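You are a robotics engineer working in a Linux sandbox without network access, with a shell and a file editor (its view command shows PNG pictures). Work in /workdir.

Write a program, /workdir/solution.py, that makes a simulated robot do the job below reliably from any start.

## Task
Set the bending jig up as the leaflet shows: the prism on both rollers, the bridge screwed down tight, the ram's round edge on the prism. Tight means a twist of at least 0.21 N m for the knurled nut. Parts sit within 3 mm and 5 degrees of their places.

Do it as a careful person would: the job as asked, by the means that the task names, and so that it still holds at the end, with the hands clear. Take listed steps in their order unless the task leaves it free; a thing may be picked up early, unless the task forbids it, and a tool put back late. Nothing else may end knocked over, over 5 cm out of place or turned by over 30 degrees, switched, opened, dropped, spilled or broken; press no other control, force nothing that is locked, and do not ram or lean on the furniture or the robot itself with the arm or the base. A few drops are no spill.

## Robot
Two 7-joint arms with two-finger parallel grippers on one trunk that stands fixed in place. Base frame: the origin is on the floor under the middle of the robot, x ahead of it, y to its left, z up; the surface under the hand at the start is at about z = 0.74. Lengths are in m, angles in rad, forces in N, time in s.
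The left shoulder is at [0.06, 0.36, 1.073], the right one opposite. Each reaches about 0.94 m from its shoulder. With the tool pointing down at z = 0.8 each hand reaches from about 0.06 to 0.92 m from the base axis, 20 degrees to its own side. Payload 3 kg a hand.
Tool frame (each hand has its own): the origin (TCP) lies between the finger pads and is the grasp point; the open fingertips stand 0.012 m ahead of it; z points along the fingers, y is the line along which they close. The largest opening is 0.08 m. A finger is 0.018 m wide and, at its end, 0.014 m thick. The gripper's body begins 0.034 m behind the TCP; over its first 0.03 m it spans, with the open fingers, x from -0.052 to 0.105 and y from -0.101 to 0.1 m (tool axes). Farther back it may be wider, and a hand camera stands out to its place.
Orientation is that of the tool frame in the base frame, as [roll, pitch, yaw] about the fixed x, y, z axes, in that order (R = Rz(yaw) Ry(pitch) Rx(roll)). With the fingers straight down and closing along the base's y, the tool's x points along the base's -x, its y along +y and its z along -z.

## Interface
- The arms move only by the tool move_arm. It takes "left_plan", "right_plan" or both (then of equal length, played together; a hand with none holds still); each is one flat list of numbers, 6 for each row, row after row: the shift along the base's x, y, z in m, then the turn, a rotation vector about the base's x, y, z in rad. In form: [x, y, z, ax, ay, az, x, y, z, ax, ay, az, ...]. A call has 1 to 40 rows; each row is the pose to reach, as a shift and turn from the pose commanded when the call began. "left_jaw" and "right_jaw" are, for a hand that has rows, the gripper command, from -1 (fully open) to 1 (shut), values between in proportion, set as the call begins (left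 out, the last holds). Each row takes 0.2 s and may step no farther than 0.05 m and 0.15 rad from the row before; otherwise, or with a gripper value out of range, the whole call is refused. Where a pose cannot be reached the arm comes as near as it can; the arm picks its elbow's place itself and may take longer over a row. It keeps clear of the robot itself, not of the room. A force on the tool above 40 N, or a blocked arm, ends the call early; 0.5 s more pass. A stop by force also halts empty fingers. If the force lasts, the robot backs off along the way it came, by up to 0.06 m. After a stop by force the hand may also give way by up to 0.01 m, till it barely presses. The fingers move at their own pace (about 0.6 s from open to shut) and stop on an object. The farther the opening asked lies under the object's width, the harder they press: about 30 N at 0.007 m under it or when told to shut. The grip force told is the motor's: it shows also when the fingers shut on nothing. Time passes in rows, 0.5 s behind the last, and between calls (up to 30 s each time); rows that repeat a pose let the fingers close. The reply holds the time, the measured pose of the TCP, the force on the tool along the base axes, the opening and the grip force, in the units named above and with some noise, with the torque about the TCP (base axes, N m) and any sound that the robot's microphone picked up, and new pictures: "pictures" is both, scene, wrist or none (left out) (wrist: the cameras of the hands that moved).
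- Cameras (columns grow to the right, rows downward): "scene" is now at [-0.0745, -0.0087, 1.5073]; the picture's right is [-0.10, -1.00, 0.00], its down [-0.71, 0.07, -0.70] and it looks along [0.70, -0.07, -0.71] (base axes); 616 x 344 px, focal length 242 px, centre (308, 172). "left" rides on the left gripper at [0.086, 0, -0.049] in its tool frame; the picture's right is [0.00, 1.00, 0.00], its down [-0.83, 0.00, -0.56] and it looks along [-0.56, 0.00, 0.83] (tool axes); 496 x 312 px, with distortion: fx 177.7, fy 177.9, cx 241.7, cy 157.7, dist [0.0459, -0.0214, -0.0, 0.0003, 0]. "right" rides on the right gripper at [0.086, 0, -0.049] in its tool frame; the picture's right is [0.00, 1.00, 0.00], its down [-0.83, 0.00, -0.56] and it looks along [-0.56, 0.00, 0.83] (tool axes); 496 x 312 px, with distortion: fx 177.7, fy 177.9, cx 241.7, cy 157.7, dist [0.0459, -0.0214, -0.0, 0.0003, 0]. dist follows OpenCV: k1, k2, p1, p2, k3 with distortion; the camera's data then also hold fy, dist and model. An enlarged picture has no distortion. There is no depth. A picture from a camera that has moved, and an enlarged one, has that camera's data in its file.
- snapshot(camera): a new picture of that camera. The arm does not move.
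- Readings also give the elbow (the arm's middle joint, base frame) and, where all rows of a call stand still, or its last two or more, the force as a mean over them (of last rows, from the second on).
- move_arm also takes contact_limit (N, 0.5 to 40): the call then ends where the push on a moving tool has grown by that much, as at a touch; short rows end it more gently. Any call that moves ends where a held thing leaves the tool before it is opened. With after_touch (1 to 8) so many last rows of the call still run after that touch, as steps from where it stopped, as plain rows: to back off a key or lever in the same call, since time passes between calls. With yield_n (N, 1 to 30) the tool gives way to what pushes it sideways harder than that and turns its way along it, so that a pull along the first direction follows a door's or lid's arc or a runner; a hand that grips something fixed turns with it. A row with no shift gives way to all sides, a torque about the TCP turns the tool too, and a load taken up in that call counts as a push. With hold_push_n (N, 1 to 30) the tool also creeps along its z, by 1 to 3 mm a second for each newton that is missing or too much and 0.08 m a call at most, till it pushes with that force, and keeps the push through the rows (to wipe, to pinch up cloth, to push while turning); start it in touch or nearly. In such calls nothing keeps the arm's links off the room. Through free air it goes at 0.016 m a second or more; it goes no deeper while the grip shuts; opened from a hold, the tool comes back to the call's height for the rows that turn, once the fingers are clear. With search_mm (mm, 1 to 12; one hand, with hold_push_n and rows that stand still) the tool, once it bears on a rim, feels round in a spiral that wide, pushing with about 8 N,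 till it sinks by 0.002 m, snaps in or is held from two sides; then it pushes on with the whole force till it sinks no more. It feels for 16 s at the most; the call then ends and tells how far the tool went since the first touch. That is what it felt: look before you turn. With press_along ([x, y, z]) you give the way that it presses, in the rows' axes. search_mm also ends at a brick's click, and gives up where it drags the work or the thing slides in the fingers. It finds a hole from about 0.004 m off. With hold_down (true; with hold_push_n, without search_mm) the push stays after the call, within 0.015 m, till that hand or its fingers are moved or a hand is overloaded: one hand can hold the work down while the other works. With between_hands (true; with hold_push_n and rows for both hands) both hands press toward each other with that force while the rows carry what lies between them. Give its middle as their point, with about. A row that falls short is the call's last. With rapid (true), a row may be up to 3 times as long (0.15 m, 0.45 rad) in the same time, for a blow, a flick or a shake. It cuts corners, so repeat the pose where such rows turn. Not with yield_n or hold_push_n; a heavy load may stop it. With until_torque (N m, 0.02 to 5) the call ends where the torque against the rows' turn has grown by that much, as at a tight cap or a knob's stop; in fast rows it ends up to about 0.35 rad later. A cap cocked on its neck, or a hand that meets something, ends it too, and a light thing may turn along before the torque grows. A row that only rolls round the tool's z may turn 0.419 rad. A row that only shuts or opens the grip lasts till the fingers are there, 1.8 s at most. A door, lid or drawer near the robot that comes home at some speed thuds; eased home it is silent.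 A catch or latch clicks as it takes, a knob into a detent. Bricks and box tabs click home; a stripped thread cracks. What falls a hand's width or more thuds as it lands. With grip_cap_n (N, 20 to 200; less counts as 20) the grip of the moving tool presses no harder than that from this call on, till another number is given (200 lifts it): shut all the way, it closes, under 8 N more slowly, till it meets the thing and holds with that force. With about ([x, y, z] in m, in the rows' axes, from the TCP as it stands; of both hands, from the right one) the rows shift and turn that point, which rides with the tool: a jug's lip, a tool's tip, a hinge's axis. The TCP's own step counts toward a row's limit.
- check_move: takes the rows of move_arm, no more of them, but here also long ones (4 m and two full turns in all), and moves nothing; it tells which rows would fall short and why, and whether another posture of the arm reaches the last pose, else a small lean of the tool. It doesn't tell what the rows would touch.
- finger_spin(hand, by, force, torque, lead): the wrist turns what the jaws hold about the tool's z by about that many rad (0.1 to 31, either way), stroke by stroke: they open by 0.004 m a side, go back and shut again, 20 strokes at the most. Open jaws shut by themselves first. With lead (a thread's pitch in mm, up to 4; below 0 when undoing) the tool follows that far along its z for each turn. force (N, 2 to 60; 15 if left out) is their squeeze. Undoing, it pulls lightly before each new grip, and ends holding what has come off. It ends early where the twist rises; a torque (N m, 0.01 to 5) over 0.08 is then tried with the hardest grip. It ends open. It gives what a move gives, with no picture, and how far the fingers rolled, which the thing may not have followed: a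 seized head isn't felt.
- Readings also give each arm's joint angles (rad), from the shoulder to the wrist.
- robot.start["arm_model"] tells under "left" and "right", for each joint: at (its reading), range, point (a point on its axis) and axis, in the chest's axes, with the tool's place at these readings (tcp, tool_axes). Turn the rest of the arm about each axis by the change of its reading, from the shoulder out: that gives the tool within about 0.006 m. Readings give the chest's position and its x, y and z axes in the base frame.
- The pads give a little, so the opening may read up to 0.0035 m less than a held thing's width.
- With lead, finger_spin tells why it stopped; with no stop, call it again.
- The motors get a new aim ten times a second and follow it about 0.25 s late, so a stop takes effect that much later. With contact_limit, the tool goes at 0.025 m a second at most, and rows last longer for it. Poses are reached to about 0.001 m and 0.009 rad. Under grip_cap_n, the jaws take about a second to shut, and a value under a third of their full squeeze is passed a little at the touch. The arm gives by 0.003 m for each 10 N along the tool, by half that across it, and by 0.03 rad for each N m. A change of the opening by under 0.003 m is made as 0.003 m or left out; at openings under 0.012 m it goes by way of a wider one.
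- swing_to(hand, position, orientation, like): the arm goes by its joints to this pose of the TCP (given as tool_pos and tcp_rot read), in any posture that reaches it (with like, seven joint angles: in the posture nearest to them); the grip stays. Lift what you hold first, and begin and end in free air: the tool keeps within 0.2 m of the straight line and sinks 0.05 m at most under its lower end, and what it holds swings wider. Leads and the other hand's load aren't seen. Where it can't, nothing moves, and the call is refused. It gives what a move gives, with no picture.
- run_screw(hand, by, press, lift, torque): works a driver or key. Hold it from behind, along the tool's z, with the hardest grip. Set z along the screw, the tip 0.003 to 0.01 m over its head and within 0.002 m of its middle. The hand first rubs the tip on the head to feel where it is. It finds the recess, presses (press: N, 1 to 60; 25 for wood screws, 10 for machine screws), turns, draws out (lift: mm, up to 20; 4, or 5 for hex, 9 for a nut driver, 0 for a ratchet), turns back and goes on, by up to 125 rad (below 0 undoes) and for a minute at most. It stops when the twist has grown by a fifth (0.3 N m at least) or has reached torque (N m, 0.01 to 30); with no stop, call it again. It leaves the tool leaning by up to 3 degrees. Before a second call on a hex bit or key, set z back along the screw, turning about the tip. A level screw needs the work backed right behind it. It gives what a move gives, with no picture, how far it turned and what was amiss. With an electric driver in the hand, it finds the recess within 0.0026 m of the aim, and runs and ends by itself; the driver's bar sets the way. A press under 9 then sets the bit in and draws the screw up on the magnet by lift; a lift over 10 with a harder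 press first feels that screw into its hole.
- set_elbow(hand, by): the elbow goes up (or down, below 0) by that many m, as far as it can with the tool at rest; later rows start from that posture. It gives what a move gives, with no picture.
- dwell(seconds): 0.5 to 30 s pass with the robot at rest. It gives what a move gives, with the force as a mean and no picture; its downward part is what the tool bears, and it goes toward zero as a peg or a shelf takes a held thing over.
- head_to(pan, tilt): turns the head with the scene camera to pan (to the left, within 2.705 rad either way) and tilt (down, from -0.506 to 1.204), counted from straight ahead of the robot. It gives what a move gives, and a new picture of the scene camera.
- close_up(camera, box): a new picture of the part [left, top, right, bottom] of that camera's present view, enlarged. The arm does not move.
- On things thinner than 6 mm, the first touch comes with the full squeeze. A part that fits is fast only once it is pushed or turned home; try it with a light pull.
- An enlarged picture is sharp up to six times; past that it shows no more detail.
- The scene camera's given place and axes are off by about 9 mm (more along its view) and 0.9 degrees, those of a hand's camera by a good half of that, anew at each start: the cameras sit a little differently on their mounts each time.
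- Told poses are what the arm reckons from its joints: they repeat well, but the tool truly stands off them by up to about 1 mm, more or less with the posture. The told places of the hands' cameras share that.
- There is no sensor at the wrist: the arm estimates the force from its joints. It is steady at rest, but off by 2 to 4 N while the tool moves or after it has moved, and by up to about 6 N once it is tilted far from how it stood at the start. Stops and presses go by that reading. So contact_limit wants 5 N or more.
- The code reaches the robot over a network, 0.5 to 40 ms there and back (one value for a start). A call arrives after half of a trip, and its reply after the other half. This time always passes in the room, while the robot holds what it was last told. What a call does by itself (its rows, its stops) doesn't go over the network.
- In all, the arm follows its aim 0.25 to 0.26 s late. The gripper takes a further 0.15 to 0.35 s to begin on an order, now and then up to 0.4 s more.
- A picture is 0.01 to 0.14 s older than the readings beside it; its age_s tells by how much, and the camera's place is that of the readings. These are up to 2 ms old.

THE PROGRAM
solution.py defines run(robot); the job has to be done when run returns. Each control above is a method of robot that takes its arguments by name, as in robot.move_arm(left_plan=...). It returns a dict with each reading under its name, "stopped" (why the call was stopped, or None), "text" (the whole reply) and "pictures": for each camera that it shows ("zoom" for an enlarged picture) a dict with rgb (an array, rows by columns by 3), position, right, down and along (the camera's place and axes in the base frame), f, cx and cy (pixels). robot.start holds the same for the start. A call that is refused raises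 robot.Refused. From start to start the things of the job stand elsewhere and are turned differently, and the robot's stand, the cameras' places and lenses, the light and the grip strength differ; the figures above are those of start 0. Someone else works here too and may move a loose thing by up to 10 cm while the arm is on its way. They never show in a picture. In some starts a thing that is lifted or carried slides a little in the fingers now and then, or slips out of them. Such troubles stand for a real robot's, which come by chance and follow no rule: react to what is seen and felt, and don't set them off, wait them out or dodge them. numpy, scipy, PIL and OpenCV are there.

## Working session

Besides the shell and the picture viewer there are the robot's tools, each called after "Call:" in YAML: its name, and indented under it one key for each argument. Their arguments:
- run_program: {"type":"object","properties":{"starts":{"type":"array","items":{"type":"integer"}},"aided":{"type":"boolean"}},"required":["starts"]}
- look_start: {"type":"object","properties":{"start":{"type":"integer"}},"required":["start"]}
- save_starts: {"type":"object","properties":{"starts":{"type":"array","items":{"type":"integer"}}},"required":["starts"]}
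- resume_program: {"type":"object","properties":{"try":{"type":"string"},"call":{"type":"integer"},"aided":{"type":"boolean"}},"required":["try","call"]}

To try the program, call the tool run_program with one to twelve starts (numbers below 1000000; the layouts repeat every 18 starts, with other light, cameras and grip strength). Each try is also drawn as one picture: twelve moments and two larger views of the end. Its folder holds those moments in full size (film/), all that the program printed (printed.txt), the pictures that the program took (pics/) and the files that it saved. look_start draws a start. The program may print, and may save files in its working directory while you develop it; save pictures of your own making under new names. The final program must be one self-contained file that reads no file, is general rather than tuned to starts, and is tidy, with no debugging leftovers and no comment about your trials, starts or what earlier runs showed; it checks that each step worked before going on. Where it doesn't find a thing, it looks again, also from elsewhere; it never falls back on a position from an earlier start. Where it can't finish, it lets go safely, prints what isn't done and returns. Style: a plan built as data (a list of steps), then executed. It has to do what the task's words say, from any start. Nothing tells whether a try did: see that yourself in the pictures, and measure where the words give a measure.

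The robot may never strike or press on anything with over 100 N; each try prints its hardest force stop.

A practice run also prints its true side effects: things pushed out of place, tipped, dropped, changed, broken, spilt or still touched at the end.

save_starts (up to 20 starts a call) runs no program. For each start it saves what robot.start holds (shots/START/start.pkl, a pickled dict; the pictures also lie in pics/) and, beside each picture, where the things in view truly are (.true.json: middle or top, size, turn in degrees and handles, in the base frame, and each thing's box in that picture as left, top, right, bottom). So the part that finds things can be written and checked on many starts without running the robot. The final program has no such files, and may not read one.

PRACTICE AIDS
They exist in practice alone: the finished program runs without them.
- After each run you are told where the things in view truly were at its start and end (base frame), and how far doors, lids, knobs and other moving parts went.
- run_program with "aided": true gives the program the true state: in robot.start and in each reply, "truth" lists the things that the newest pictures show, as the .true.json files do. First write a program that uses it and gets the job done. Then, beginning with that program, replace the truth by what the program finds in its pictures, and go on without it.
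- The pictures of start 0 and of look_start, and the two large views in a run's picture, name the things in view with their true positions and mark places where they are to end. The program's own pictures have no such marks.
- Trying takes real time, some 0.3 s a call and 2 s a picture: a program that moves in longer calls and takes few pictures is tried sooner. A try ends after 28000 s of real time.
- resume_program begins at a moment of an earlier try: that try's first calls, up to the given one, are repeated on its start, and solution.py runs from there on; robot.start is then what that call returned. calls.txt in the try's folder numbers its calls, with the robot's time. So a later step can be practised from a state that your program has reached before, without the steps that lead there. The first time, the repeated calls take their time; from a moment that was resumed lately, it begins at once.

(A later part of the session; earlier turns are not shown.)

```bash
cd /workdir && cat src/g_job.py; cat tmp/data.py tmp/rp.py tmp/odd.sh dev.sh build.sh tmp/ed.py; ls runs | tail -30
```

```text
# ---------------------------------------------------------------- doing the job

TOUCH = 8.0
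NUT_OPENING, NUT_TORQUE, NOTCH = 0.038, 0.25, 0.135


class Stance(NamedTuple):
    """How a hand stands round a nut."""
    arm: Arm
    seat: np.ndarray
    yaw: float
    pitch: float

    @property
    def pose(self):
        centre = apply(self.arm.room.jig.pose @ self.seat, 0.0115 * Z)
        return tool_pose(centre, self.yaw, -self.pitch * Y) @ shift(z=-HANDLING["nut"].back)

    def sweep(self, q, way):
        """This stance and the ones after it, a notch apart, as far as the arm can turn the hand one way."""
        arm, stances, hand = self.arm, [self], hand_parts(NUT_OPENING)
        for angle in way * np.arange(NOTCH, 5.0, NOTCH):
            stance = self._replace(yaw=self.yaw + angle)
            pose = stance.pose
            last, q = q, arm.room.follow(arm.chain, q, [pose])
            if q is None or arm.chain.span(pose) > LONGEST or arm.room.clearance(pose, hand, most=0.002) < 0.001:
                break
            if arm.chain.slack(q)[6] < min(0.3, arm.chain.slack(last)[6]):
                break
            stances.append(stance)
        return stances


def choose_stance(arms, seat):
    """The arm, and the turn and pitch of its hand, for long strokes on a nut."""
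    options = []
    for arm, pitch in itertools.product(arms, deg([0, 5, 10, 15, 20])):
        stances = [Stance(arm, seat, yaw, pitch) for yaw in deg(np.arange(-180, 180, 30))]
        costs = awkwardness(arm, np.array([stance.pose for stance in stances]))
        for k in np.argsort(costs)[:min(3, np.isfinite(costs).sum())]:
            q = arrives(arm, arm.q, arm.pose, stances[k].pose, 0.035, hand_parts(NUT_OPENING))
            if q is not None:
                notches = sum(len(stances[k].sweep(q, way)) - 1 for way in (-1, 1))
                parked = apart(arm.pose, arm.rest)[0] < 0.02
                options += [(costs[k] + 400 / notches + 10 * parked, stances[k])] if notches > 5 else []
                break
    if not options:
        raise Trouble("no hand has room to turn the nut")
    return min(options, key=lambda option: option[0])[1]


def swing(stances, quick, **options):
    """Turns a hand from the first stance through the others; tells whether it got there without meeting the torque."""
    arm, stride = stances[0].arm, 3 if quick and not stances[0].pitch else 1
    free = arm.move([stance.pose for stance in stances[:0:-stride][::-1] or stances], **options)
    if not free and "torque" not in (arm.stop or ""):
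        raise Trouble(f"the {arm.hand} hand is hindered round the nut ({arm.stop})")
    return free


class Job(Lookout):
    def goals(self, kind, seat):
        return self.room.jig.pose @ shift(z=HANDLING[kind].release) @ seat @ HANDLING[kind].alike

    def put(self, kind, seat):
        """Takes a part from where it lies and puts it on its seat in the jig."""
        arm = self.fetch(kind, seat)
        self.insert(arm, seat)
        part = self.let_go(arm, seat)
        fine, seen = self.inspect(arm, part)
        if not fine:
            self.room.swap(part, seen)
            raise Trouble(f"the {kind} doesn't sit right")

    def grip_for(self, parts, seat):
        kind = parts[0].kind
        return choose_grip(self.arms, parts, self.goals(kind, seat), HANDLING[kind].rise)

    def make_room(self, seats):
        """Moves out the parts that will be hard to take where they lie, once the jig is partly built."""
        room = self.room
        for n, (kind, seat) in enumerate(seats):
            for _ in range(10):
                things, gone = room.things, {earlier for earlier, _ in seats[:n]} - {kind}
                room.things = [t for t in things if t.kind not in gone] + [Seated(k, room.jig, s) for k, s in seats[:n]]
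                awkward = [part for part in room.loose(kind) if not self.grip_for([part], seat)]
                room.things = things
                if not awkward or not self.bring_out(awkward[0]):
                    break

    def bring_out(self, part):
        """Makes one move to get a part to where it's easier to take: a closer look, a lift or a slide."""
        if not part.views and self.study(part):
            return True
        grip = choose_grip(self.arms, [part], free_poses(self.room, part), 0.05, rough=True)
        grip = grip or choose_slide(self.arms, part)
        if grip and self.hover(grip):
            if not grip.width:
                self.slide(grip)
            elif self.take(grip):
                self.set_down(grip.arm)
        return bool(grip)

    def fetch(self, kind, seat):
        """Takes a part in a grip that can put it on its seat; gives the arm that holds it."""
        for _ in range(14):
            parts = self.room.loose(kind)
            if not parts:
                raise Trouble(f"no {kind} is in sight")
            grip = self.grip_for(parts, seat)
            if grip and self.hover(grip) and self.take(grip):
                return grip.arm
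            if not grip and not any(self.bring_out(part) for part in parts):
                break
        raise Trouble(f"the {kind} can't be taken where it lies")

    def hover(self, grip):
        """Goes over a part and looks; tells whether the grip still suits it."""
        self.use(grip.arm)
        grip.arm.travel(shift(z=HOVER) @ grip.grasp, grip.opening)
        meant = grip.grasp
        self.locate(grip.arm, grip.part)
        distance, angle = apart(meant, grip.grasp)
        return distance < 0.006 and angle < deg(6) and open_above(grip)

    def take(self, grip):
        """Comes down on a part and lifts it, if it still lies there; tells whether it did."""
        arm, part = grip.arm, grip.part
        arm.go(shift(z=HOVER) @ grip.grasp)
        arm.go(grip.grasp, 0.005, contact_limit=TOUCH)
        meant, view = grip.grasp, arm.look(part.hull)
        there = self.measure(part, view, [part]) and apart(meant, grip.grasp)[0] < 0.004
        if not there or apart(view.tool, grip.grasp)[0] > 0.0045:
            arm.go(shift(z=HOVER) @ meant, 0.015)
            return False
        arm.go(raised(grip.grasp, view.tool[2, 3] + 0.001 * bool(arm.stop)), 0.002, view.tool, contact_limit=TOUCH)
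        arm.jaws(0)
        if not -0.0045 < arm.gap - grip.width < 0.003:
            arm.jaws(grip.opening)
            arm.go(shift(z=HOVER) @ meant, 0.015)
            return False
        self.room.things.remove(part)
        arm.load, arm.width = part.at(inv(grip.pose)), grip.width
        if not arm.go(shift(z=HOVER) @ meant, 0.01):
            raise Trouble(f"the {part.kind} didn't come up ({arm.stop})")
        self.measure_load(arm, arm.look(apply(arm.pose, arm.load.hull)))
        return True

    def slide(self, grip):
        """Bears on a part's top with shut fingers and draws it along the table."""
        arm, part = grip.arm, grip.part
        way = frame((grip.goal - part.pose)[:3, 3] * (1, 1, 0))
        arm.go(shift(z=HOVER) @ grip.grasp)
        arm.go(shift(z=-0.008) @ grip.grasp, 0.004, contact_limit=TOUCH)
        if arm.stop and apart(arm.pose, grip.grasp)[0] < 0.008:
            arm.go(way @ arm.wanted, 0.005, hold_push_n=12, press_along=[0, 0, -1])
            part.pose, part.views = frame((arm.pose - grip.grasp)[:3, 3] * (1, 1, 0)) @ part.pose, []
        arm.go(shift(z=HOVER) @ frame(arm.pose[:3, 3], grip.grasp[:3, :3]), 0.01)
        self.locate(arm, part)

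    def carry(self, arm, goals, rise):
        """Brings the load over the best of the goals; gives that goal's number."""
        for _, k in placings(arm, arm.load, arm.width, goals, least=-0.002):
            end = goals[k] @ inv(arm.load.pose)
            if arrives(arm, arm.q, arm.pose, end, rise, hand_parts(arm.gap, arm.load)) is not None:
                arm.travel(shift(z=rise) @ end)
                return k
        raise Trouble(f"the {arm.load.kind} can't be put down the way it lies in the hand")

    def aim(self, arm, seat):
        """Sets the load just over its seat, by the camera; gives the tool's pose for the seat."""
        handling = HANDLING[arm.load.kind]
        k, whole = self.carry(arm, self.goals(arm.load.kind, seat), handling.rise), arm.look()
        for n in range(6):
            goal = self.goals(arm.load.kind, seat)[k]
            view = arm.look(np.vstack([apply(arm.pose, arm.load.hull), arm.load.at(goal).hull]))
            self.measure_load(arm, view)
            self.measure_jig(arm, [view, whole])
            end = self.goals(arm.load.kind, seat)[k] @ inv(arm.load.pose)
            over = shift(z=handling.entry - handling.release) @ end
            distance, angle = apart(view.tool, over)
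            if angle > deg(8) or np.linalg.norm((view.tool - over)[:2, 3]) > 0.008:
                arm.go(shift(z=0.02) @ arm.pose, 0.01)
                k, whole = self.carry(arm, self.goals(arm.load.kind, seat), handling.rise), arm.look()
                continue
            if not arm.go(over, 0.004, view.tool, contact_limit=TOUCH):
                arm.go(shift(z=0.012) @ arm.pose)
            elif distance < 0.0008 + 0.0002 * n and angle < deg(1 + 0.1 * n):
                return end
        raise Trouble(f"the {arm.load.kind} doesn't come to rest over its seat")

    def insert(self, arm, seat):
        """Lowers the load till it bears on its seat."""
        handling = HANDLING[arm.load.kind]
        for offset in ((0, 0), (1, 0), (-1, 0), (0, 1), (0, -1)):
            end = self.aim(arm, seat)
            over = shift(*0.001 * np.array(offset)) @ arm.wanted
            arm.go(over)
            arm.go(shift(z=handling.release - handling.entry - handling.press) @ over, 0.002, contact_limit=TOUCH)
            if not arm.holds:
                raise Trouble(f"the {arm.load.kind} left the hand")
            if arm.pose[2, 3] - end[2, 3] < 0.003:
                return
            arm.go(shift(z=0.012) @ over, 0.005)
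        raise Trouble(f"the {arm.load.kind} doesn't go in")

    def let_go(self, arm, seat=None):
        """Opens the hand and lifts it clear; gives the part, which is known to lie there now."""
        part, arm.load = arm.load.at(arm.pose @ arm.load.pose), None
        if seat is not None:
            part = Seated(part.kind, self.room.jig, shift(z=HANDLING[part.kind].rest) @ seat)
        self.room.things.append(part)
        arm.move([arm.pose], arm.width + 0.008)
        arm.jaws(arm.width + 0.008)
        if not arm.go(shift(z=0.05) @ arm.wanted, 0.005, contact_limit=15):
            raise Trouble(f"the {arm.hand} hand didn't come clear of the {part.kind}")
        return part

    def set_down(self, arm):
        """Lays the load on a free spot of the table."""
        goals = free_poses(self.room, arm.load.at(arm.pose @ arm.load.pose))
        goal = goals[self.carry(arm, goals, 0.05)]
        arm.go(shift(z=-0.055) @ arm.wanted, 0.004, contact_limit=TOUCH)
        self.let_go(arm).pose = goal

    def tighten(self, kind, seat):
        """Screws a nut down till it is seen on the bridge, and stroke after stroke meets the full torque at once."""
        nut, stance = self.room.seated(kind)[-1], choose_stance(self.arms, seat)
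        arm, turned, stops = stance.arm, 0.0, 0
        self.use(arm)
        arm.travel(shift(z=0.035) @ stance.pose, NUT_OPENING)
        self.measure_jig(arm, [arm.look(), arm.look(nut.hull)])
        arm.go(shift(z=0.035) @ stance.pose)
        if not arm.go(stance.pose, 0.005, contact_limit=TOUCH):
            raise Trouble("the hand didn't come down round the nut")
        while stops < 3:
            if turned > 75:
                raise Trouble("the nut doesn't come down tight")
            back = stance.sweep(arm.q, 1)
            swing(back, True)
            self.follow_nut(arm, nut)
            down = nut.seat[2, 3] - seat[2, 3] < 0.0015
            stance, met = self.stroke(back[-1], not stops)
            turned += back[-1].yaw - stance.yaw
            stops = 0 if met is None else stops + 1 if down and met < 0.8 else 1
        arm.go(shift(z=0.04) @ stance.pose, 0.005, contact_limit=15)
        nut.seat = seat
        if not self.inspect(arm, nut)[0]:
            raise Trouble("the nut isn't down on the bridge")

    def stroke(self, stance, quick):
        """Takes the nut, turns it and lets go; gives the stance then, and after what angle it met the torque, if so."""
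        arm, stances, met = stance.arm, stance.sweep(stance.arm.q, -1), None
        arm.move([stance.pose])
        arm.jaws(0)
        if len(stances) < 3 or abs(arm.gap - 0.027) > 0.004:
            raise Trouble("the nut isn't between the pads")
        if not swing(stances, quick, until_torque=NUT_TORQUE):
            k = int(np.argmin([apart(arm.pose, later.pose)[1] for later in stances]))
            met, stances = k * NOTCH, stances[k:k + 10]
            swing(stances, False)  # on, with all the twist that the pads can give
        arm.move([stances[-1].pose], NUT_OPENING)
        arm.jaws(NUT_OPENING)
        return stances[-1], met

    def clear_away(self):
        """Empties the hands and takes them off the table."""
        for arm in self.arms:
            if arm.load and arm.holds:
                arm.go(shift(z=0.03) @ arm.pose, 0.005, contact_limit=20)
                with contextlib.suppress(Trouble):
                    self.set_down(arm)
            if arm.load and arm.holds:
                arm.go(raised(arm.pose, LEVEL), 0.004, contact_limit=TOUCH)
                self.let_go(arm)
            arm.load = None
            if arm.gap < 0.03:
                arm.jaws(arm.gap + 0.01)
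            if arm.pose[2, 3] < LEVEL + 0.2:
                arm.go(raised(arm.pose, LEVEL + 0.2), 0.01, contact_limit=15)
        self.use(None)

    def recover(self):
        """Clears the table of the hands, and finds the loose things anew."""
        self.clear_away()
        if all(arm.jig is not None for arm in self.arms):
            self.check_jig()
            self.survey(list(COUNTS)[2:])

    def attempt(self, step):
        """Does a step, and after a mishap looks round and does it anew; tells whether it came off."""
        for again in range(5):
            try:
                if again:
                    self.recover()
                step.action(self, *step.details)
                return True
            except Exception as trouble:
                print(f"{step.name}: {trouble}")
        return False


class Step(NamedTuple):
    name: str
    action: object
    details: tuple = ()
    needed: bool = True


SEATS = {
    "right roller": ("roller", shift(SPAN_X, 0, ROLLER_Z)),
    "left roller": ("roller", shift(-SPAN_X, 0, ROLLER_Z)),
    "prism": ("prism", shift(z=PRISM_Z)),
    "bridge": ("bridge", shift(z=BRIDGE_Z)),
    "far nut": ("nut", shift(0, POST_Y, NUT_Z)),
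    "near nut": ("nut", shift(0, -POST_Y, NUT_Z)),
    "ram": ("ram", shift(z=RAM_Z)),
}
PLAN = [
    Step("find the things", Job.find_things),
    Step("bring the parts within reach", Job.make_room, (list(SEATS.values()),), needed=False),
    Step("lay the right roller in its saddle", Job.put, SEATS["right roller"]),
    Step("lay the left roller in its saddle", Job.put, SEATS["left roller"]),
    Step("lay the prism on the rollers", Job.put, SEATS["prism"]),
    Step("set the bridge on the posts", Job.put, SEATS["bridge"]),
    Step("set a nut on the far post", Job.put, SEATS["far nut"]),
    Step("screw the far nut tight", Job.tighten, SEATS["far nut"]),
    Step("set a nut on the near post", Job.put, SEATS["near nut"]),
    Step("screw the near nut tight", Job.tighten, SEATS["near nut"]),
    Step("stand the ram on the prism", Job.put, SEATS["ram"]),
    Step("take the hands clear", Job.clear_away),
]


def run(robot):
    job = Job(robot)
    for n, step in enumerate(PLAN):
        if not job.attempt(step) and step.needed:
            job.attempt(Step("let go and take the hands clear", Job.clear_away))
            print("Not done:", "; ".join(later.name for later in PLAN[n:]))
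            return
    print("The jig is set up.")
import pickle,sys,glob,os
sys.path.insert(0,'/workdir'); sys.path.insert(0,'/workdir/tmp')
import numpy as np, cv2
from dev import *
def rd(f):
    out=[]
    with open(f,'rb') as h:
        while True:
            try: out.append(pickle.load(h))
            except EOFError: return out
G=load(*sorted(glob.glob('/workdir/src/[a-y]_*.py')),'/workdir/tmp/logwrap.py')
g=type('g',(),G)
RUNS=sorted(glob.glob('/workdir/runs/01[56]_start*'))
SURVEYS=sorted(glob.glob('/workdir/runs/014_start*'))
def get(d):
    st=pickle.load(open(d+'/start.pkl','rb')); L=rd(d+'/pics.pkl')
    things=[G['true_thing'](t) for t in st['truth']]
    return st,L,things
def pv(T): return np.round(np.r_[T[:3,3]*1000,np.degrees(G['rotvec'](T))],2)
import json,re
class Lazy(dict):
    def __missing__(s,k):
        if k!='rgb': raise KeyError(k)
        s[k]=cv2.imread(s['file'])[:,:,::-1].copy(); return s[k]
def pictures(d):
    meta={e['n']:e for e in rd(d+'/pics.pkl')} if os.path.exists(d+'/pics.pkl') else {}
    ns=[int(l.split()[0]) for l in open(d+'/calls.txt') if re.search('snapshot|close_up',l)]
    fs=sorted([f for f in glob.glob(d+'/pics/*.png') if not os.path.basename(f).startswith('000_')],key=lambda f:int(os.path.basename(f).split('_')[0])); out={}
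    for n,f in zip(ns,fs):
        p=Lazy(json.load(open(f[:-3]+'json'))); p['file']=f; e=dict(meta.get(n,{}))
        for k in('position','right','down','along'): p[k]=np.array(p[k])
        cam=f[:-4].split('_')[-1]
        if cam=='zoom': cam=e.get('cam') or ('scene' if p['position'][2]>1.4 else last)
        if cam!='scene': last=cam
        e.update(n=n,pic=p,cam=cam); e.setdefault('tag',''); e.setdefault('truth',None); out[n]=e
    return out
# helpers to rebuild views/state from a traced run
from data import *
class Run:
    def __init__(s,name):
        s.d=glob.glob('/workdir/runs/'+name+'*')[0]; s.L=pictures(s.d); s.start=pickle.load(open(s.d+'/start.pkl','rb'))
        R=type('R',(),dict(start=s.start)); s.job=g.Job(R)
    def state(s,n):
        f=[f for f in sorted(glob.glob(s.d+'/state_*.pkl')) if int(f[-7:-4])<n][-1]; S=pickle.load(open(f,'rb')); room=s.job.room; room.things=[]
        for k,p,seat in S[:-1]:
            room.things.append(g.Thing(k,g.SHAPES[k],p) if seat is None else g.Seated(k,room.things[0],seat))
        room.jig=room.things[0] if room.things else None
        for a,(m,j) in zip(s.job.arms,S[-1]): a.camera.mount.pose=m; a.jig=j
        return room
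    def view(s,n,gap=None):
        e=s.L[n]
        if e['cam']=='scene': return g.View(e['pic'],s.job.scene.mount)
        a=s.job.arms[g.HANDS.index(e['cam'])]; v=g.View(e['pic'],a.camera.mount); v.tool=v.told@g.inv(g.CAMERA); v.arm=a
        v.hand=[g.Thing('fingers',s,v.tool) for s in (g.finger_shape(gap or 0.08),g.PALM)]; return v
def show(ims,cols=2,w=744):
    ims=[cv2.resize(i,(w,int(w*0.629)),interpolation=cv2.INTER_AREA) for i in ims]
    while len(ims)%cols: ims.append(ims[0]*0)
    cv2.imwrite('/workdir/tmp/m.png',(np.vstack([np.hstack(ims[i:i+cols]) for i in range(0,len(ims),cols)]))[:,:,::-1])
def ov(v,things,screens=(),text=''):
    im=cv2.resize(v.rgb,None,fx=2,fy=2,interpolation=cv2.INTER_CUBIC)
    for t in things:
        e=g.Edges(v,t,0.001,list(screens)+v.hand,spacing=5)
        if not len(e.points): continue
        w=max(1.2,0.0005/e.scale); wh,wt=e.nearest(e.offsets(),w); ok=(wt>0)&(np.abs(wh)<w)
        for p,o in zip(e.pixels,ok):
            q=(p+.5)*2-.5; cv2.circle(im,(int(q[0]*16),int(q[1]*16)),24,(0,255,0) if o else (255,0,0),-1,cv2.LINE_AA,4)
    cv2.putText(im,str(text),(5,25),0,0.8,(255,255,0),2); return im
def T6(v): v=np.array(v,float); return g.frame(v[:3]/1000,g.rot(np.radians(v[3:])))
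# odd.sh RUNPREFIX : the irregular lines of traced runs
for d in /workdir/runs/$1*; do echo "#### $(basename $d) $(tail -1 $d/trace.txt | cut -c1-100) $(grep -E '^ *[0-9]+ +[0-9]+ ' $d/trace.txt | tail -1 | cut -c1-10)"; grep -nE "^[a-zA-Z]|(hover|take|inspect|measure) False|NONE|rough|relax|HEARD|move False \{\}|cpu|Error|contact_limit': (15|20)" $d/trace.txt | grep -v "jig is set up" | cut -c1-${2:-170}; done
cd /workdir; cat src/[a-y]_*.py tmp/logwrap.py tmp/trace.py $1 > solution.py; python3 -c "import solution"
cd /workdir; cat src/[a-y]_*.py > solution.py; python3 -c "import solution"
def sub(f,a,b,n=1):
    s=open(f).read(); assert s.count(a)>=1,(f,a); open(f,'w').write(s.replace(a,b) if n==0 else s.replace(a,b,n))
A,B,C,D,E,F,G=['/workdir/src/'+x for x in('a_geom.py','b_models.py','c_find.py','d_arm.py','e_choose.py','f_look.py','g_job.py')]
019_start13
019_start14
019_start15
019_start4
019_start5
019_start6
020_start10
020_start12
020_start15
020_start16
020_start17
020_start19
020_start20
020_start25
020_start27
020_start3
020_start5
020_start8
021_start36
021_start38
021_start40
021_start41
021_start42
021_start47
021_start48
021_start49
021_start5
021_start50
021_start53
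021_start8
```

```bash
cd /workdir && sed -i "s#s.d=glob.glob('/workdir/runs/'+name+'\*')\[0\]#s.d=(glob.glob('/workdir/runs/'+name)+glob.glob('/workdir/runs/'+name+'*'))[0]#" tmp/rp.py && cat tmp/u1.py tmp/pv.py tmp/trace.py tmp/logwrap.py; sh tmp/odd.sh 021_start5 220
```

```text
from rp import *
R=Run('021_start5'); room=R.state(479); ims=[]
room.things=[t for t in room.things if not(t.kind=='nut' and t.seat is None)]
for n in (475,478,479,481):
    v=R.view(n,0.027); room.jig.pose=v.arm.jig; load=g.Thing('nut',g.SHAPES['nut'],v.tool@T6([-12.7,-0.1,7.4,126.6,-0.2,127.8]))
    ims.append(ov(v,[t for t in room.things if t.kind=='jig' or t.seat is not None]+[load,v.hand[0]],room.things+[load],n))
show(ims); print(pv(v.arm.jig),pv(v.mount.pose))
# pv.py RUN n1 n2 ... : montage of program pictures by call number
from data import *
d=glob.glob('/workdir/runs/'+sys.argv[1]+'*')[0]; L=pictures(d)
ims=[]
for n in map(int,sys.argv[2:]):
    n=max(k for k in L if k<=n); im=np.ascontiguousarray(L[n]['pic']['rgb']); im=cv2.resize(im,(744,468),interpolation=cv2.INTER_AREA if im.shape[1]>744 else cv2.INTER_CUBIC)
    cv2.putText(im,'%d %s %s'%(n,L[n]['cam'],L[n]['tag']),(5,20),0,0.6,(255,0,0),2); ims.append(im)
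if len(ims)%2 and len(ims)>1: ims.append(ims[0]*0)
cv2.imwrite('/workdir/tmp/m.png',(np.vstack([np.hstack(ims[i:i+2]) for i in range(0,len(ims),2)]))[:,:,::-1])
def _pv(T): return np.round(np.r_[T[:3,3]*1000,np.degrees(rotvec(T))],1).tolist()
def _ds(T):
    y,l=yaw_and_lean(T); return '%s yaw %.0f lean %.0f'%(np.round(T[:3,3]*1000,1).tolist(),np.degrees(y),np.degrees(np.linalg.norm(l)))
SPY=[None]; DEPTH=[0]
_print=print
def print(*a): _log(*a); _print(' '.join(map(str,a))[:110])
def _p(*a): _log('%4d %4.0f'%(SPY[0].n,SPY[0].clock),' '*DEPTH[0]+' '.join(str(x) for x in a))
def _err(t):
    tr=[x for x in (SPY[0].truth or []) if KINDS.get(x['name'])==t.kind]
    if not tr and t.kind in('jig','leaflet'): tr=[x for x in (SPY[0].start.get('truth') or []) if KINDS.get(x['name'])==t.kind]
    if not tr: return ''
    u=min(tr,key=lambda x:np.linalg.norm(np.array(x['centre'])-t.middle))
    return 'err %s tilt %s'%(np.round((t.middle-u['centre'])*1000,1).tolist(),u['tilt'])
def _th(t): return '%s %s yaw %.0f tilt %.0f %s'%(t.kind,np.round(t.middle*1000,1).tolist(),np.degrees(heading(t.pose[:,0])),np.degrees(angle_between(t.pose[:3,2],Z)),_err(t))
def _wrap(cls,name,after=None,before=None):
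    f=getattr(cls,name) if cls else globals()[name]
    def w(*a,**k):
        old=SPY[0].tag; SPY[0].tag=name
        if before: _p(name,'>',before(*a,**k))
        DEPTH[0]+=1; t0=time.process_time()
        try: r=f(*a,**k)
        finally: DEPTH[0]-=1; SPY[0].tag=old
        if after:
            s=after(r,*a,**k)
            if s is not None: _p(name,s,'(cpu %.0f)'%(time.process_time()-t0) if time.process_time()-t0>8 else '')
        return r
    if cls: setattr(cls,name,w)
    else: globals()[name]=w
LAST=[None]
def _ref(r,*a,**k): LAST[0]=np.round(r,2).tolist()
_wrap(None,'refine',_ref)
_wrap(None,'calibrate',lambda r,v,j,*a:'%s mount %s jig %s'%(np.round(r,2),_pv(v[0].mount.pose),_th(j)))
_wrap(None,'choose_grip',lambda r,*a,**k:r and '%s %s > %s op %.0f %s'%(r.arm.hand,_ds(r.grasp),_ds(r.goal@r.pose),r.opening*1000,k) or 'NONE')
_wrap(None,'choose_stance',lambda r,*a:'%s %s'%(r[0].hand,np.degrees(r[2:]).round()))
_wrap(None,'misfit',lambda r,t,p:'%.1f mm %.1f deg %s sup %s'%(r[0]*1000,np.degrees(r[1]),np.round((t.middle-t.at(p).middle)*1000,1),LAST[0]))
_wrap(Lookout,'survey',lambda r,s,k:'\n      '.join(['']+[_th(t) for t in s.room.things if t.kind in k and t.seat is None]))
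_wrap(Lookout,'measure',lambda r,s,p,v,gs:'%s %s %s'%(r,np.round([Edges(w,p,.001,s.room.besides(p)+w.hand).support() for w in (p.views if r else [v])],2).tolist(),_th(p))); _wrap(Lookout,'study',lambda *a:'done',lambda *a:''); _wrap(Job,'slide',lambda *a:'done',lambda *a:'')
_wrap(None,'choose_slide',lambda r,*a,**k:r and '%s %s by %s'%(r.arm.hand,_ds(r.grasp),np.round((r.goal-r.part.pose)[:3,3],3)) or 'NONE')
_wrap(Lookout,'measure_load',lambda r,s,a,v:'%s %s %s'%(LAST[0],_pv(a.load.pose),_err(a.load.at(v.tool@a.load.pose))))
_wrap(Lookout,'measure_jig',lambda r,s,a,v:'%s d %s %s tool %s'%(LAST[0],_pv(inv(a.jig)@s.room.jig.pose),_err(s.room.jig),_ds(v[0].tool)))
_wrap(Lookout,'inspect',lambda r,*a:r[0])
_wrap(Lookout,'follow_nut',lambda r,s,a,n:'%s h %.1f d %s'%(LAST[0],(n.seat[2,3]-NUT_Z)*1000,np.round((n.jig.place-a.jig[:3,3])*1000,1)[:2]))
_wrap(Job,'stroke',lambda r,s,st,q:'turn %.1f met %s grip %s'%(st.yaw-r[0].yaw,r[1] and round(r[1],1),SPY[0].grip))
_wrap(Lookout,'check_jig',lambda r,s:'%s %s'%(LAST[0],_th(s.room.jig)))
_wrap(Job,'hover',lambda r,*a:r); _wrap(Job,'take',lambda r,s,g:'%s gap %.1f'%(r,g.arm.gap*1000))
_wrap(Job,'aim',lambda r,*a:_ds(r)); _wrap(Job,'insert',lambda r,s,a,seat:'%s F %s'%(_ds(a.pose),a.force))
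_wrap(Job,'recover',lambda *a:'done',lambda *a:''); _wrap(Job,'set_down',lambda *a:'done',lambda *a:''); _wrap(Arm,'relax',lambda r,a:a.q)
_wrap(Arm,'move',lambda r,a,p,*x,**k:None if r and 'hold_push_n' not in k or 'torque grew' in (a.stop or '') else '%s %s rows %d at %s short %.1f mm %.2f F %s T %s q %s'%(r,k,len(p),_ds(a.pose),apart(a.pose,p[-1])[0]*1000,apart(a.pose,p[-1])[1],a.force,a.torque,a.q.round(2)))
for _i,_s in enumerate(PLAN):
    def _mk(s):
        def f(job,*a):
            _p('=====',s.name)
            try: pickle.dump([(t.kind,t.pose,t.seat) for t in job.room.things]+[[(x.camera.mount.pose,x.jig) for x in job.arms]],open('state_%03d.pkl'%SPY[0].n,'wb'))
            except Exception as e: print(e)
            try: return s.action(job,*a)
            except Exception as e:
                if not isinstance(e,Trouble): _log(traceback.format_exc())
                raise
        return f
    PLAN[_i]=_s._replace(action=_mk(_s))
_run=run
def run(robot):
    SPY[0]=Spy(robot)
    try: _run(SPY[0])
    except Exception: print(traceback.format_exc())


import pickle, time, traceback
def _log(*a):
    with open('trace.txt','a') as h: h.write(' '.join(map(str,a))+'\n')
class Spy:
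    """Development wrapper: logs pictures, readings and truth."""
    def __init__(s,robot):
        s._r=robot; s.start=robot.start; s.Refused=robot.Refused; s.log=[]; s.truth=robot.start.get('truth'); s.n=0; s.tag=''; s.clock=0; s.grip=0
        pickle.dump(robot.start,open('start.pkl','wb'))
    def __getattr__(s,name):
        def call(**kw):
            r=getattr(s._r,name)(**kw); s.n+=1; s.clock=r.get('clock',s.clock)
            pics=r.get('pictures') or {}
            if kw.get('until_torque'): s.grip=max(r.get('left_finger_force',0),r.get('right_finger_force',0))
            if pics:
                s.truth=r.get('truth')
                e=dict(n=s.n,cam=kw.get('camera'),tag=s.tag,truth=s.truth,reply={k:v for k,v in r.items() if k not in('pictures','text','truth')})
                pickle.dump(e,open('pics.pkl','ab'))
            if r.get('stopped') and 'torque grew' not in r['stopped']: _log('   [%d t=%.0f] STOP'%(s.n,s.clock),r['stopped'][:90])
            if r.get('heard'): _log('   [%d t=%.0f] HEARD'%(s.n,s.clock),r['heard'])
            return r
        return call
KINDS={'support roller':'roller','concrete prism':'prism','blue bridge':'bridge','loading ram':'ram','knurled nut':'nut','parts board':'board','wooden holder':'holder','bending jig base':'jig','leaflet':'leaflet'}
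def true_thing(t):
    k=KINDS[t['name']]; yaw=deg(t['yaw']); c=np.array(t['centre'])
    R=rot(Z*yaw)
    if k=='ram': R=R@rot(Y*deg(t['tilt']))
    if k=='roller': R=rot(Z*(yaw+np.pi/2))@rot(Z*np.pi/2)
    if k=='roller': R=rot(Z*yaw)
    mid=SHAPES[k].bounds.mean(axis=0)
    if k=='board': mid=np.array([0,0,0.01])
    return Thing(k,SHAPES[k],frame(c-R@mid,R))
#### 021_start5 Not done: set a nut on the near post; screw the near nut tight; stand the ram on the prism; take the  609 1096 
18:      roller [772.0, 163.7, 760.7] yaw 84 tilt 0 err [3.0, 0.7, -0.3] tilt 90 (cpu 14)
25:  24   48 choose_grip NONE 
30:  30   76 choose_grip NONE 
31:  30   76 choose_grip NONE 
39:  37   92  move False {} rows 7 at [861.7, -248.7, 831.8] yaw 15 lean 20 short 10.6 mm 0.00 F [ 0.2  0.2 -1.4] T [0.07 0.18 0.16] q [-0.03  1.    0.22  1.28 -0.23  0.53 -0.02] 
42:  39   92 choose_grip NONE 
43:  39   92 choose_grip right [851.6, -216.1, 760.0] yaw 98 lean 8 > [467.6, -238.5, 759.9] yaw 15 lean 8 op 52 {'rough': True} 
67:  66  140   move False {} rows 13 at [766.9, 104.5, 890.0] yaw -2 lean 6 short 180.8 mm 0.13 F [-0.3  1.   0.6] T [ 0.08 -0.01 -0.25] q [ 0.48  0.79 -0.18  1.39  0.2   0.88  0.2 ] 
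68:lay the right roller in its saddle: the left arm stopped on its way (stopped in row 4 (left hand): the held thing left the tool; the commanded pose is now the measured one)
80:      roller [955.3, -48.9, 745.0] yaw 0 tilt 0 err [186.3, -211.9, -16.0] tilt 90 (cpu 13)
81:  77  148 recover done (cpu 15)
85:  80  170 hover False 
104: 103  198 choose_grip NONE 
109: 110  212 choose_grip NONE 
110: 110  212 choose_grip NONE 
111: 110  212 choose_slide NONE 
112:lay the left roller in its saddle: the roller can't be taken where it lies
123:      roller [950.6, 151.1, 745.1] yaw 3 tilt 0 err [181.6, -11.9, -15.9] tilt 90 (cpu 13)
124: 120  222 recover done (cpu 16)
126: 120  222 choose_grip NONE 
128:lay the left roller in its saddle: the roller isn't where it was
139:      roller [779.6, 166.3, 760.7] yaw 86 tilt 0 err [10.6, 3.3, -0.3] tilt 90 (cpu 15)
140: 136  269 recover done (cpu 18)
144: 139  275 hover False 
149: 146  284 take False gap 29.9 
152: 149  285 hover False 
155: 152  288 hover False 
158: 155  290 hover False 
163: 162  299 take False gap 29.9 
166: 165  301 hover False 
224: 244  421  measure False [0.0] nut [606.7, 184.6, 747.5] yaw 0 tilt 0 err [55.7, 41.6, 0.5] tilt 0 
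225: 245  423 take False gap 47.6 
228: 248  425 hover False 
236:   [259 t=451] HEARD thud
237: 259  451   move False {} rows 12 at [592.5, 118.6, 913.2] yaw -17 lean 10 short 251.1 mm 0.21 F [1.9 0.7 2.2] T [ 0.05  0.3  -0.17] q [ 0.67  0.28 -0.24  2.21  0.1   0.49  0.07] 
238:set a nut on the far post: the left arm stopped on its way (stopped in row 5 (left hand): the held thing left the tool; the commanded pose is now the measured one)
246:      nut [653.9, 13.4, 747.5] yaw 0 tilt 0 err [-0.1, 1.4, 0.5] tilt 0 (cpu 12)
247: 267  457 recover done (cpu 15)
313: 442  750 choose_grip NONE 
317: 449  768 study done (cpu 13)
318: 449  768 choose_grip NONE 
319: 449  768 choose_grip left [520.8, 84.6, 756.2] yaw -60 lean 49 > [502.9, 83.0, 760.6] yaw -30 lean 27 op 48 {'rough': True} 
324: 458  797  move False {} rows 8 at [519.8, 83.5, 791.0] yaw -60 lean 49 short 34.9 mm 0.01 F [0.8 2.4 0.7] T [ 0.05 -0.05 -0.32] q [ 0.84  0.88 -0.23  1.54 -0.15  1.53 -0.35] 
325:set a nut on the near post: the nut didn't come up (stopped in row 5 (left hand): the held thing left the tool; the commanded pose is now the measured one)
332:      nut [512.5, 84.6, 753.8] yaw 16 tilt 90 err [1.5, 2.6, -0.2] tilt 90 (cpu 8)
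333: 465  809 recover done (cpu 12)
335: 465  809 choose_grip left [514.9, 85.3, 758.8] yaw -164 lean 0 > [709.7, -5.5, 880.5] yaw 90 lean 90 op 48 {} (cpu 13)
378:set a nut on the near post: the nut doesn't go in
383:   [526 t=920] HEARD thud
384:   [528 t=923] HEARD thud
389:      ram [586.8, -120.3, 749.7] yaw -35 tilt 84 err [-2.2, 1.7, -0.3] tilt 84 (cpu 23)
390: 555  981 recover done (cpu 26)
392:set a nut on the near post: no nut is in sight
395: 572 1018   relax [ 0.988 -0.138 -0.251  2.482 -0.038  0.789  0.771] 
399:      ram [586.4, -120.3, 749.7] yaw -35 tilt 84 err [-2.6, 1.7, -0.3] tilt 84 (cpu 23)
400: 583 1041 recover done (cpu 26)
402:set a nut on the near post: no nut is in sight
408:      ram [586.3, -120.3, 749.7] yaw -35 tilt 84 err [-2.7, 1.7, -0.3] tilt 84 (cpu 22)
409: 609 1096 recover done (cpu 25)
411:set a nut on the near post: no nut is in sight
412:Not done: set a nut on the near post; screw the near nut tight; stand the ram on the prism; take the hands clear
#### 021_start50 Not done: set the bridge on the posts; set a nut on the far post; screw the far nut tight; set a nut  188  347 
18:      roller [732.0, 314.8, 760.7] yaw 82 tilt 0 err [1.0, -1.2, -0.3] tilt 90 (cpu 15)
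25:  24   48 choose_grip NONE 
30:  30   75 choose_grip NONE 
31:  30   75 choose_grip right [862.1, -205.6, 760.0] yaw 87 lean 8 > [428.0, -281.6, 759.9] yaw 15 lean 8 op 52 {'rough': True} 
105:   [127 t=216] HEARD thud
106: 127  216   move False {} rows 15 at [514.5, -191.8, 913.8] yaw 11 lean 0 short 300.7 mm 0.19 F [-2.   1.  -1.6] T [-0.11 -0.35 -0.11] q [ 0.23  0.07  0.12  2.44 -0.02  0.63  0.18] 
107:set the bridge on the posts: the right arm stopped on its way (stopped in row 7 (right hand): the held thing left the tool; the commanded pose is now the measured one)
116:      nut [833.5, 113.4, 747.5] yaw 0 tilt 0 err [2.5, -0.6, 0.5] tilt 0 (cpu 12)
117: 135  222 recover done (cpu 15)
126: 146  252   move False {} rows 13 at [485.0, -232.8, 911.9] yaw 11 lean 0 short 351.0 mm 0.20 F [-2.3 -0.4 -2.7] T [ 0.21 -0.33 -0.15] q [ 0.16 -0.03  0.13  2.58  0.    0.59  0.09] 
127:set the bridge on the posts: the right arm stopped on its way (stopped in row 4 (right hand): the held thing left the tool; the commanded pose is now the measured one)
136:      nut [834.3, 113.2, 747.5] yaw 0 tilt 0 err [3.3, -0.8, 0.5] tilt 0 (cpu 13)
137: 154  257 recover done (cpu 16)
140:set the bridge on the posts: the bridge isn't where it was
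149:      bridge [478.7, -249.6, 749.0] yaw 121 tilt 0 err [-1.3, -11.6, -7.0] tilt 90 (cpu 14)
150: 170  309 recover done (cpu 17)
153: 174  317  measure False [0.13] bridge [478.7, -249.6, 749.0] yaw 121 tilt 0 err [-1.3, -11.6, -7.0] tilt 90 
154:set the bridge on the posts: the bridge doesn't show well
163:      bridge [478.9, -249.9, 749.0] yaw 122 tilt 0 err [-1.1, -11.9, -7.0] tilt 90 (cpu 12)
164: 188  347 recover done (cpu 15)
167:set the bridge on the posts: the bridge isn't where it was
168:Not done: set the bridge on the posts; set a nut on the far post; screw the far nut tight; set a nut on the near post; screw the near nut tight; stand the ram on the prism; take the hands clear
#### 021_start53 Not done: set a nut on the near post; screw the near nut tight; stand the ram on the prism; take the  358  650 
18:      ram [508.8, -360.6, 749.7] yaw -119 tilt 84 err [-0.2, 5.4, -0.3] tilt 84 (cpu 15)
104: 128  206 hover False 
151: 235  365 hover False 
158: 247  397   relax [ 0.028  0.332  0.068  1.97   0.253  0.689 -0.274] 
159:set a nut on the near post: the left arm has no clear way
170: 259  426 recover done (cpu 9)
179:set a nut on the near post: the jig doesn't show where it stood
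184:   [275 t=473] HEARD thud
189:      ram [505.7, -362.4, 749.7] yaw -119 tilt 84 err [-3.3, 3.6, -0.3] tilt 84 (cpu 26)
190: 304  536 recover done (cpu 30)
192:set a nut on the near post: no nut is in sight
198:      ram [505.7, -362.4, 749.7] yaw -119 tilt 84 err [-3.3, 3.6, -0.3] tilt 84 (cpu 24)
199: 331  593 recover done (cpu 27)
201:set a nut on the near post: no nut is in sight
207:      ram [505.9, -362.6, 749.7] yaw -119 tilt 84 err [-3.1, 3.4, -0.3] tilt 84 (cpu 24)
208: 358  650 recover done (cpu 27)
210:set a nut on the near post: no nut is in sight
211:Not done: set a nut on the near post; screw the near nut tight; stand the ram on the prism; take the hands clear
```

```bash
cd /workdir && sed -i "s#^d=glob.glob('/workdir/runs/'+sys.argv\[1\]+'\*')\[0\]#d=(glob.glob('/workdir/runs/'+sys.argv[1])+glob.glob('/workdir/runs/'+sys.argv[1]+'*'))[0]#" tmp/pv.py && sed -n 1,17p runs/021_start5/trace.txt | cut -c1-230; sed -n 300,392p runs/021_start5/trace.txt | cut -c1-250; cd tmp; OMP_NUM_THREADS=1 python3 u1.py
```

```text
   0    0 ===== find the things
   3    6 survey 
      jig [793.5, -11.0, 810.0] yaw 89 tilt 0 err [35.5, -1.0, 0.0] tilt 0
      leaflet [1089.3, -25.5, 872.5] yaw 87 tilt 0  
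   9   18 calibrate [0.75 0.65 0.59] mount [2.0, 1.7, -10.5, 0.3, -0.2, 0.5] jig jig [760.8, -10.6, 810.0] yaw -89 tilt 0 err [2.8, -0.6, 0.0] tilt 0 
  16   38 calibrate [0.82 0.76 0.82] mount [-3.7, 1.6, 9.3, 0.5, -0.1, -0.2] jig jig [757.5, -10.5, 810.0] yaw -90 tilt 0 err [-0.5, -0.5, 0.0] tilt 0 
  18   48 calibrate [0.9] mount [0.3, 3.0, 5.0, -1.0, 0.1, -0.7] jig jig [757.5, -10.5, 810.0] yaw -90 tilt 0 err [-0.5, -0.5, 0.0] tilt 0 
  24   48 survey 
      leaflet [1050.5, -26.7, 872.5] yaw 91 tilt 0 
      board [809.9, 192.1, 750.0] yaw -96 tilt 0 
      holder [784.8, -299.6, 754.0] yaw 90 tilt 0 
      prism [617.5, -274.8, 760.0] yaw 94 tilt 0 err [-5.5, 1.2, 0.0] tilt 0
      bridge [874.4, -120.0, 749.0] yaw 7 tilt 0 err [-3.6, -1.0, 0.0] tilt 0
      ram [586.8, -119.7, 749.7] yaw -37 tilt 84 err [-3.2, 1.3, -0.3] tilt 84
      nut [609.2, 187.0, 747.5] yaw 0 tilt 0 err [3.2, 3.0, 0.5] tilt 0
      nut [653.9, 13.2, 747.5] yaw 0 tilt 0 err [-0.1, 1.2, 0.5] tilt 0
      roller [778.9, 225.2, 760.7] yaw 84 tilt 0 err [4.9, 1.2, -0.3] tilt 90
 407  704 stroke turn 2.3 met None grip 37.9 
 409  708 follow_nut [0.98] h 1.5 d [ 0.2 -0.6] 
 415  716 stroke turn 2.3 met 1.9 grip 37.7 
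 417  720 follow_nut [0.98] h 1.6 d [-0.  -0.6] 
 423  728 stroke turn 1.6 met 0.4 grip 38.3 
 425  731 follow_nut [1.0] h 1.2 d [-0.1 -0.4] 
 431  738 stroke turn 1.2 met 0.0 grip 38.0 
 433  740 follow_nut [0.99] h 0.9 d [-0.2 -0.4] 
 439  747 stroke turn 1.2 met 0.0 grip 38.0 
 442  750  measure_jig [0.95, 1.0] d [0.3, -0.1, 0.3, -0.0, 0.0, -0.1] err [-0.3, -0.5, 0.3] tilt 0 tool [803.6, -11.2, 918.5] yaw 22 lean 20 
 442  750  misfit 0.5 mm 0.8 deg [0.2 0.3 0.3] sup [0.94, 1.0] 
 442  750 inspect True 
 442  750 ===== set a nut on the near post
 442  750 choose_grip NONE 
 442  750 study > 
 446  759  measure True [0.82] nut [519.6, 86.8, 747.5] yaw -180 tilt 180 err [1.6, -1.2, 0.5] tilt 180 
 449  768  measure True [0.66, 0.74] nut [518.9, 87.9, 749.1] yaw -180 tilt 179 err [0.9, -0.1, 2.1] tilt 180 
 449  768 study done (cpu 13)
 449  768 choose_grip NONE 
 449  768 choose_grip left [520.8, 84.6, 756.2] yaw -60 lean 49 > [502.9, 83.0, 760.6] yaw -30 lean 27 op 48 {'rough': True} 
 452  782  measure True [0.71] nut [518.0, 86.8, 748.8] yaw 180 tilt 179 err [0.0, -1.2, 1.8] tilt 180 
 452  782 hover True 
 455  794  measure True [0.6] nut [518.1, 87.8, 747.8] yaw -180 tilt 179 err [0.1, -0.2, 0.8] tilt 180 
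   [458 t=797] STOP stopped in row 5 (left hand): the held thing left the tool; the commanded pose is now the 
 458  797  move False {} rows 8 at [519.8, 83.5, 791.0] yaw -60 lean 49 short 34.9 mm 0.01 F [0.8 2.4 0.7] T [ 0.05 -0.05 -0.32] q [ 0.84  0.88 -0.23  1.54 -0.15  1.53 -0.35] 
set a nut on the near post: the nut didn't come up (stopped in row 5 (left hand): the held thing left the tool; the commanded pose is now the measured one)
 458  797 recover > 
 462  809  check_jig [0.85, 1.0, 0.5, 1.0, 0.98, 0.92] jig [757.7, -10.5, 810.0] yaw -90 tilt 0 err [-0.3, -0.5, 0.0] tilt 0 
 465  809  survey 
      board [809.9, 191.6, 750.0] yaw -95 tilt 0 
      holder [784.7, -299.5, 754.0] yaw 90 tilt 0 
      ram [587.1, -119.8, 749.7] yaw -37 tilt 84 err [-2.9, 1.2, -0.3] tilt 84
      nut [512.5, 84.6, 753.8] yaw 16 tilt 90 err [1.5, 2.6, -0.2] tilt 90 (cpu 8)
 465  809 recover done (cpu 12)
 465  809 ===== set a nut on the near post
 465  809 choose_grip left [514.9, 85.3, 758.8] yaw -164 lean 0 > [709.7, -5.5, 880.5] yaw 90 lean 90 op 48 {} (cpu 13)
 468  841  measure True [1.0] nut [511.5, 83.0, 753.9] yaw -162 tilt 90 err [0.5, 1.0, -0.1] tilt 90 
 468  841 hover True 
 471  851  measure True [0.46, 0.87] nut [512.3, 83.8, 753.9] yaw -163 tilt 91 err [1.3, 1.8, -0.1] tilt 90 
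 475  856  measure_load [0.99] [-12.4, -0.1, 6.3, 126.4, -0.1, 128.0] err [-0.8, 1.5, -1.3] tilt 90 
 475  856 take True gap 26.9 
 479  866   measure_load [1.0] [-12.8, -0.1, 6.7, 126.8, -0.2, 127.6] err [2.0, 5.5, -4.8] tilt 2 
 479  866   measure_jig [0.79, 0.68] d [-0.0, -3.5, 0.0, -0.0, -0.0, -0.1] err [-0.5, -0.6, 0.0] tilt 0 tool [711.0, -4.0, 908.4] yaw 106 lean 91 
 481  868   measure_load [1.0] [-12.7, -0.1, 7.4, 126.6, -0.2, 127.8] err [1.4, 5.1, -4.7] tilt 1 
 481  868   measure_jig [0.94, 0.77] d [-0.0, -3.3, -0.0, -0.0, -0.0, -0.1] err [-0.3, -0.6, -0.0] tilt 0 tool [707.2, -4.7, 897.4] yaw 106 lean 90 
 482  870  aim [707.6, -3.9, 883.1] yaw 105 lean 91 
   [484 t=873] STOP stopped in row 9 (left hand): the force on the tool changed by as much as was asked; the c
 484  873  move False {'contact_limit': 8.0} rows 10 at [708.1, -4.2, 888.3] yaw 105 lean 91 short 8.9 mm 0.00 F [2.8 1.9 1.2] T [ 0.28  0.07 -0.69] q [ 0.74  0.91 -0.52  1.73  2.34  1.5   0.68] 
 488  876   measure_load [1.0] [-12.9, -0.1, 7.5, 126.7, -0.2, 127.6] err [1.6, 5.0, -5.1] tilt 1 
 488  876   measure_jig [0.68, 0.63] d [-0.0, -3.6, -0.0, -0.0, 0.0, -0.1] err [-0.6, -0.6, -0.0] tilt 0 tool [707.5, -3.7, 909.2] yaw 105 lean 91 
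 490  878   measure_load [1.0] [-12.7, -0.1, 7.4, 126.6, -0.2, 127.7] err [1.7, 5.4, -5.1] tilt 1 
 490  878   measure_jig [1.0, 0.71] d [-0.0, -3.3, -0.0, -0.0, -0.0, -0.1] err [-0.2, -0.6, -0.0] tilt 0 tool [707.5, -3.4, 897.2] yaw 106 lean 90 
 491  879  aim [707.6, -3.8, 883.2] yaw 105 lean 90 
   [493 t=882] STOP stopped in row 9 (left hand): the force on the tool changed by as much as was asked; the c
 493  882  move False {'contact_limit': 8.0} rows 10 at [708.1, -4.6, 888.1] yaw 105 lean 91 short 8.3 mm 0.00 F [1.8 0.4 1.7] T [ 0.22  0.11 -0.48] q [ 0.73  0.9  -0.49  1.73  2.33  1.48  0.67] 
 497  885   measure_load [1.0] [-12.8, -0.1, 7.4, 126.6, -0.2, 127.8] err [2.1, 4.9, -4.4] tilt 1 
 497  885   measure_jig [0.68, 0.68] d [-0.1, -3.4, -0.0, -0.0, -0.0, -0.1] err [-0.4, -0.5, -0.0] tilt 0 tool [708.0, -3.9, 909.8] yaw 105 lean 91 
 499  887   measure_load [1.0] [-12.7, -0.1, 7.4, 126.5, -0.2, 127.8] err [2.1, 5.3, -4.8] tilt 1 
 499  887   measure_jig [0.97, 0.71] d [-0.0, -3.2, -0.0, -0.0, -0.0, -0.1] err [-0.2, -0.6, -0.0] tilt 0 tool [706.9, -3.5, 897.4] yaw 106 lean 91 
 500  888  aim [707.7, -3.9, 883.1] yaw 105 lean 91 
   [502 t=892] STOP stopped in row 9 (left hand): the force on the tool changed by as much as was asked; the c
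 502  892  move False {'contact_limit': 8.0} rows 10 at [707.1, -4.0, 888.5] yaw 105 lean 90 short 9.5 mm 0.00 F [3.8 1.6 0.4] T [ 0.06  0.15 -0.62] q [ 0.71  0.89 -0.48  1.73  2.31  1.47  0.66] 
 506  894   measure_load [1.0] [-12.8, -0.1, 7.5, 126.7, -0.2, 127.7] err [2.1, 5.2, -4.7] tilt 2 
 506  894   measure_jig [0.77, 0.7] d [-0.0, -3.4, -0.0, -0.0, -0.0, -0.1] err [-0.4, -0.6, -0.0] tilt 0 tool [707.9, -3.5, 908.5] yaw 105 lean 91 
 508  896   measure_load [1.0] [-12.7, -0.1, 7.4, 126.5, -0.2, 127.8] err [1.6, 4.8, -4.0] tilt 1 
 508  896   measure_jig [0.91, 0.71] d [-0.0, -3.3, -0.0, -0.0, -0.0, -0.1] err [-0.3, -0.6, -0.0] tilt 0 tool [707.4, -4.0, 898.1] yaw 106 lean 91 
 509  898  aim [707.6, -3.9, 883.1] yaw 105 lean 91 
   [511 t=901] STOP stopped in row 9 (left hand): the force on the tool changed by as much as was asked; the c
 511  901  move False {'contact_limit': 8.0} rows 10 at [707.4, -3.2, 888.4] yaw 105 lean 91 short 9.2 mm 0.01 F [3.7 0.2 0.7] T [ 0.24  0.13 -0.64] q [ 0.69  0.88 -0.45  1.73  2.31  1.47  0.64] 
 515  904   measure_load [1.0] [-12.8, -0.1, 7.5, 126.6, -0.2, 127.7] err [1.3, 5.0, -4.0] tilt 1 
 515  904   measure_jig [0.69, 0.71] d [-1.0, -2.0, -0.1, -0.0, -0.0, -0.1] err [1.0, 0.4, -0.1] tilt 0 tool [707.1, -3.7, 909.2] yaw 106 lean 91 
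 517  906   measure_load [1.0] [-12.8, -0.1, 7.4, 126.5, -0.3, 127.8] err [1.2, 4.9, -4.7] tilt 2 
 517  906   measure_jig [1.0, 0.77] d [-0.1, -3.6, -0.0, -0.0, -0.0, -0.1] err [-0.5, -0.5, -0.0] tilt 0 tool [709.0, -2.9, 897.5] yaw 105 lean 90 
 519  907   measure_load [1.0] [-12.8, -0.1, 7.4, 126.5, -0.2, 127.8] err [1.6, 4.9, -4.0] tilt 1 
 519  907   measure_jig [0.94, 0.77] d [-0.1, -3.3, -0.0, -0.0, -0.0, -0.1] err [-0.3, -0.5, -0.0] tilt 0 tool [707.5, -3.9, 897.1] yaw 106 lean 91 
 520  909  aim [707.6, -3.8, 883.2] yaw 105 lean 91 
   [522 t=912] STOP stopped in row 9 (left hand): the force on the tool changed by as much as was asked; the c
 522  912  move False {'contact_limit': 8.0} rows 10 at [707.4, -4.3, 888.4] yaw 105 lean 90 short 8.7 mm 0.00 F [3.6 1.2 0.8] T [ 0.12  0.02 -0.77] q [ 0.68  0.88 -0.44  1.73  2.29  1.45  0.65] 
set a nut on the near post: the nut doesn't go in
 523  914 recover > 
 524  915  set_down > 
   [525 t=919] STOP stopped in row 15 (left hand): the force on the tool changed by as much as was asked; the 
 525  919  move False {'contact_limit': 8.0} rows 50 at [707.9, -3.6, 888.5] yaw 105 lean 90 short 148.5 mm 0.00 F [ 3.8 -0.2  0.4] T [ 0.06  0.14 -0.69] q [ 0.66  0.87 -0.42  1.73  2.28  1.44  0.64] 
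   [526 t=920] HEARD thud
   [528 t=923] HEARD thud
 531  930  check_jig [0.85, 1.0, 1.0, 1.0, 0.96, 0.92] jig [757.7, -10.5, 810.0] yaw -90 tilt 0 err [-0.3, -0.5, 0.0] tilt 0 
 555  981  survey 
      board [810.1, 191.2, 750.0] yaw -95 tilt 0 
      holder [785.3, -299.8, 754.0] yaw 89 tilt 0 
      ram [586.8, -120.3, 749.7] yaw -35 tilt 84 err [-2.2, 1.7, -0.3] tilt 84 (cpu 23)
 555  981 recover done (cpu 26)
 555  981 ===== set a nut on the near post
set a nut on the near post: no nut is in sight
[761.01 -10.58 740.     0.     0.   -89.32] [  1.98   1.75 -10.46   0.3   -0.22   0.5 ]
```

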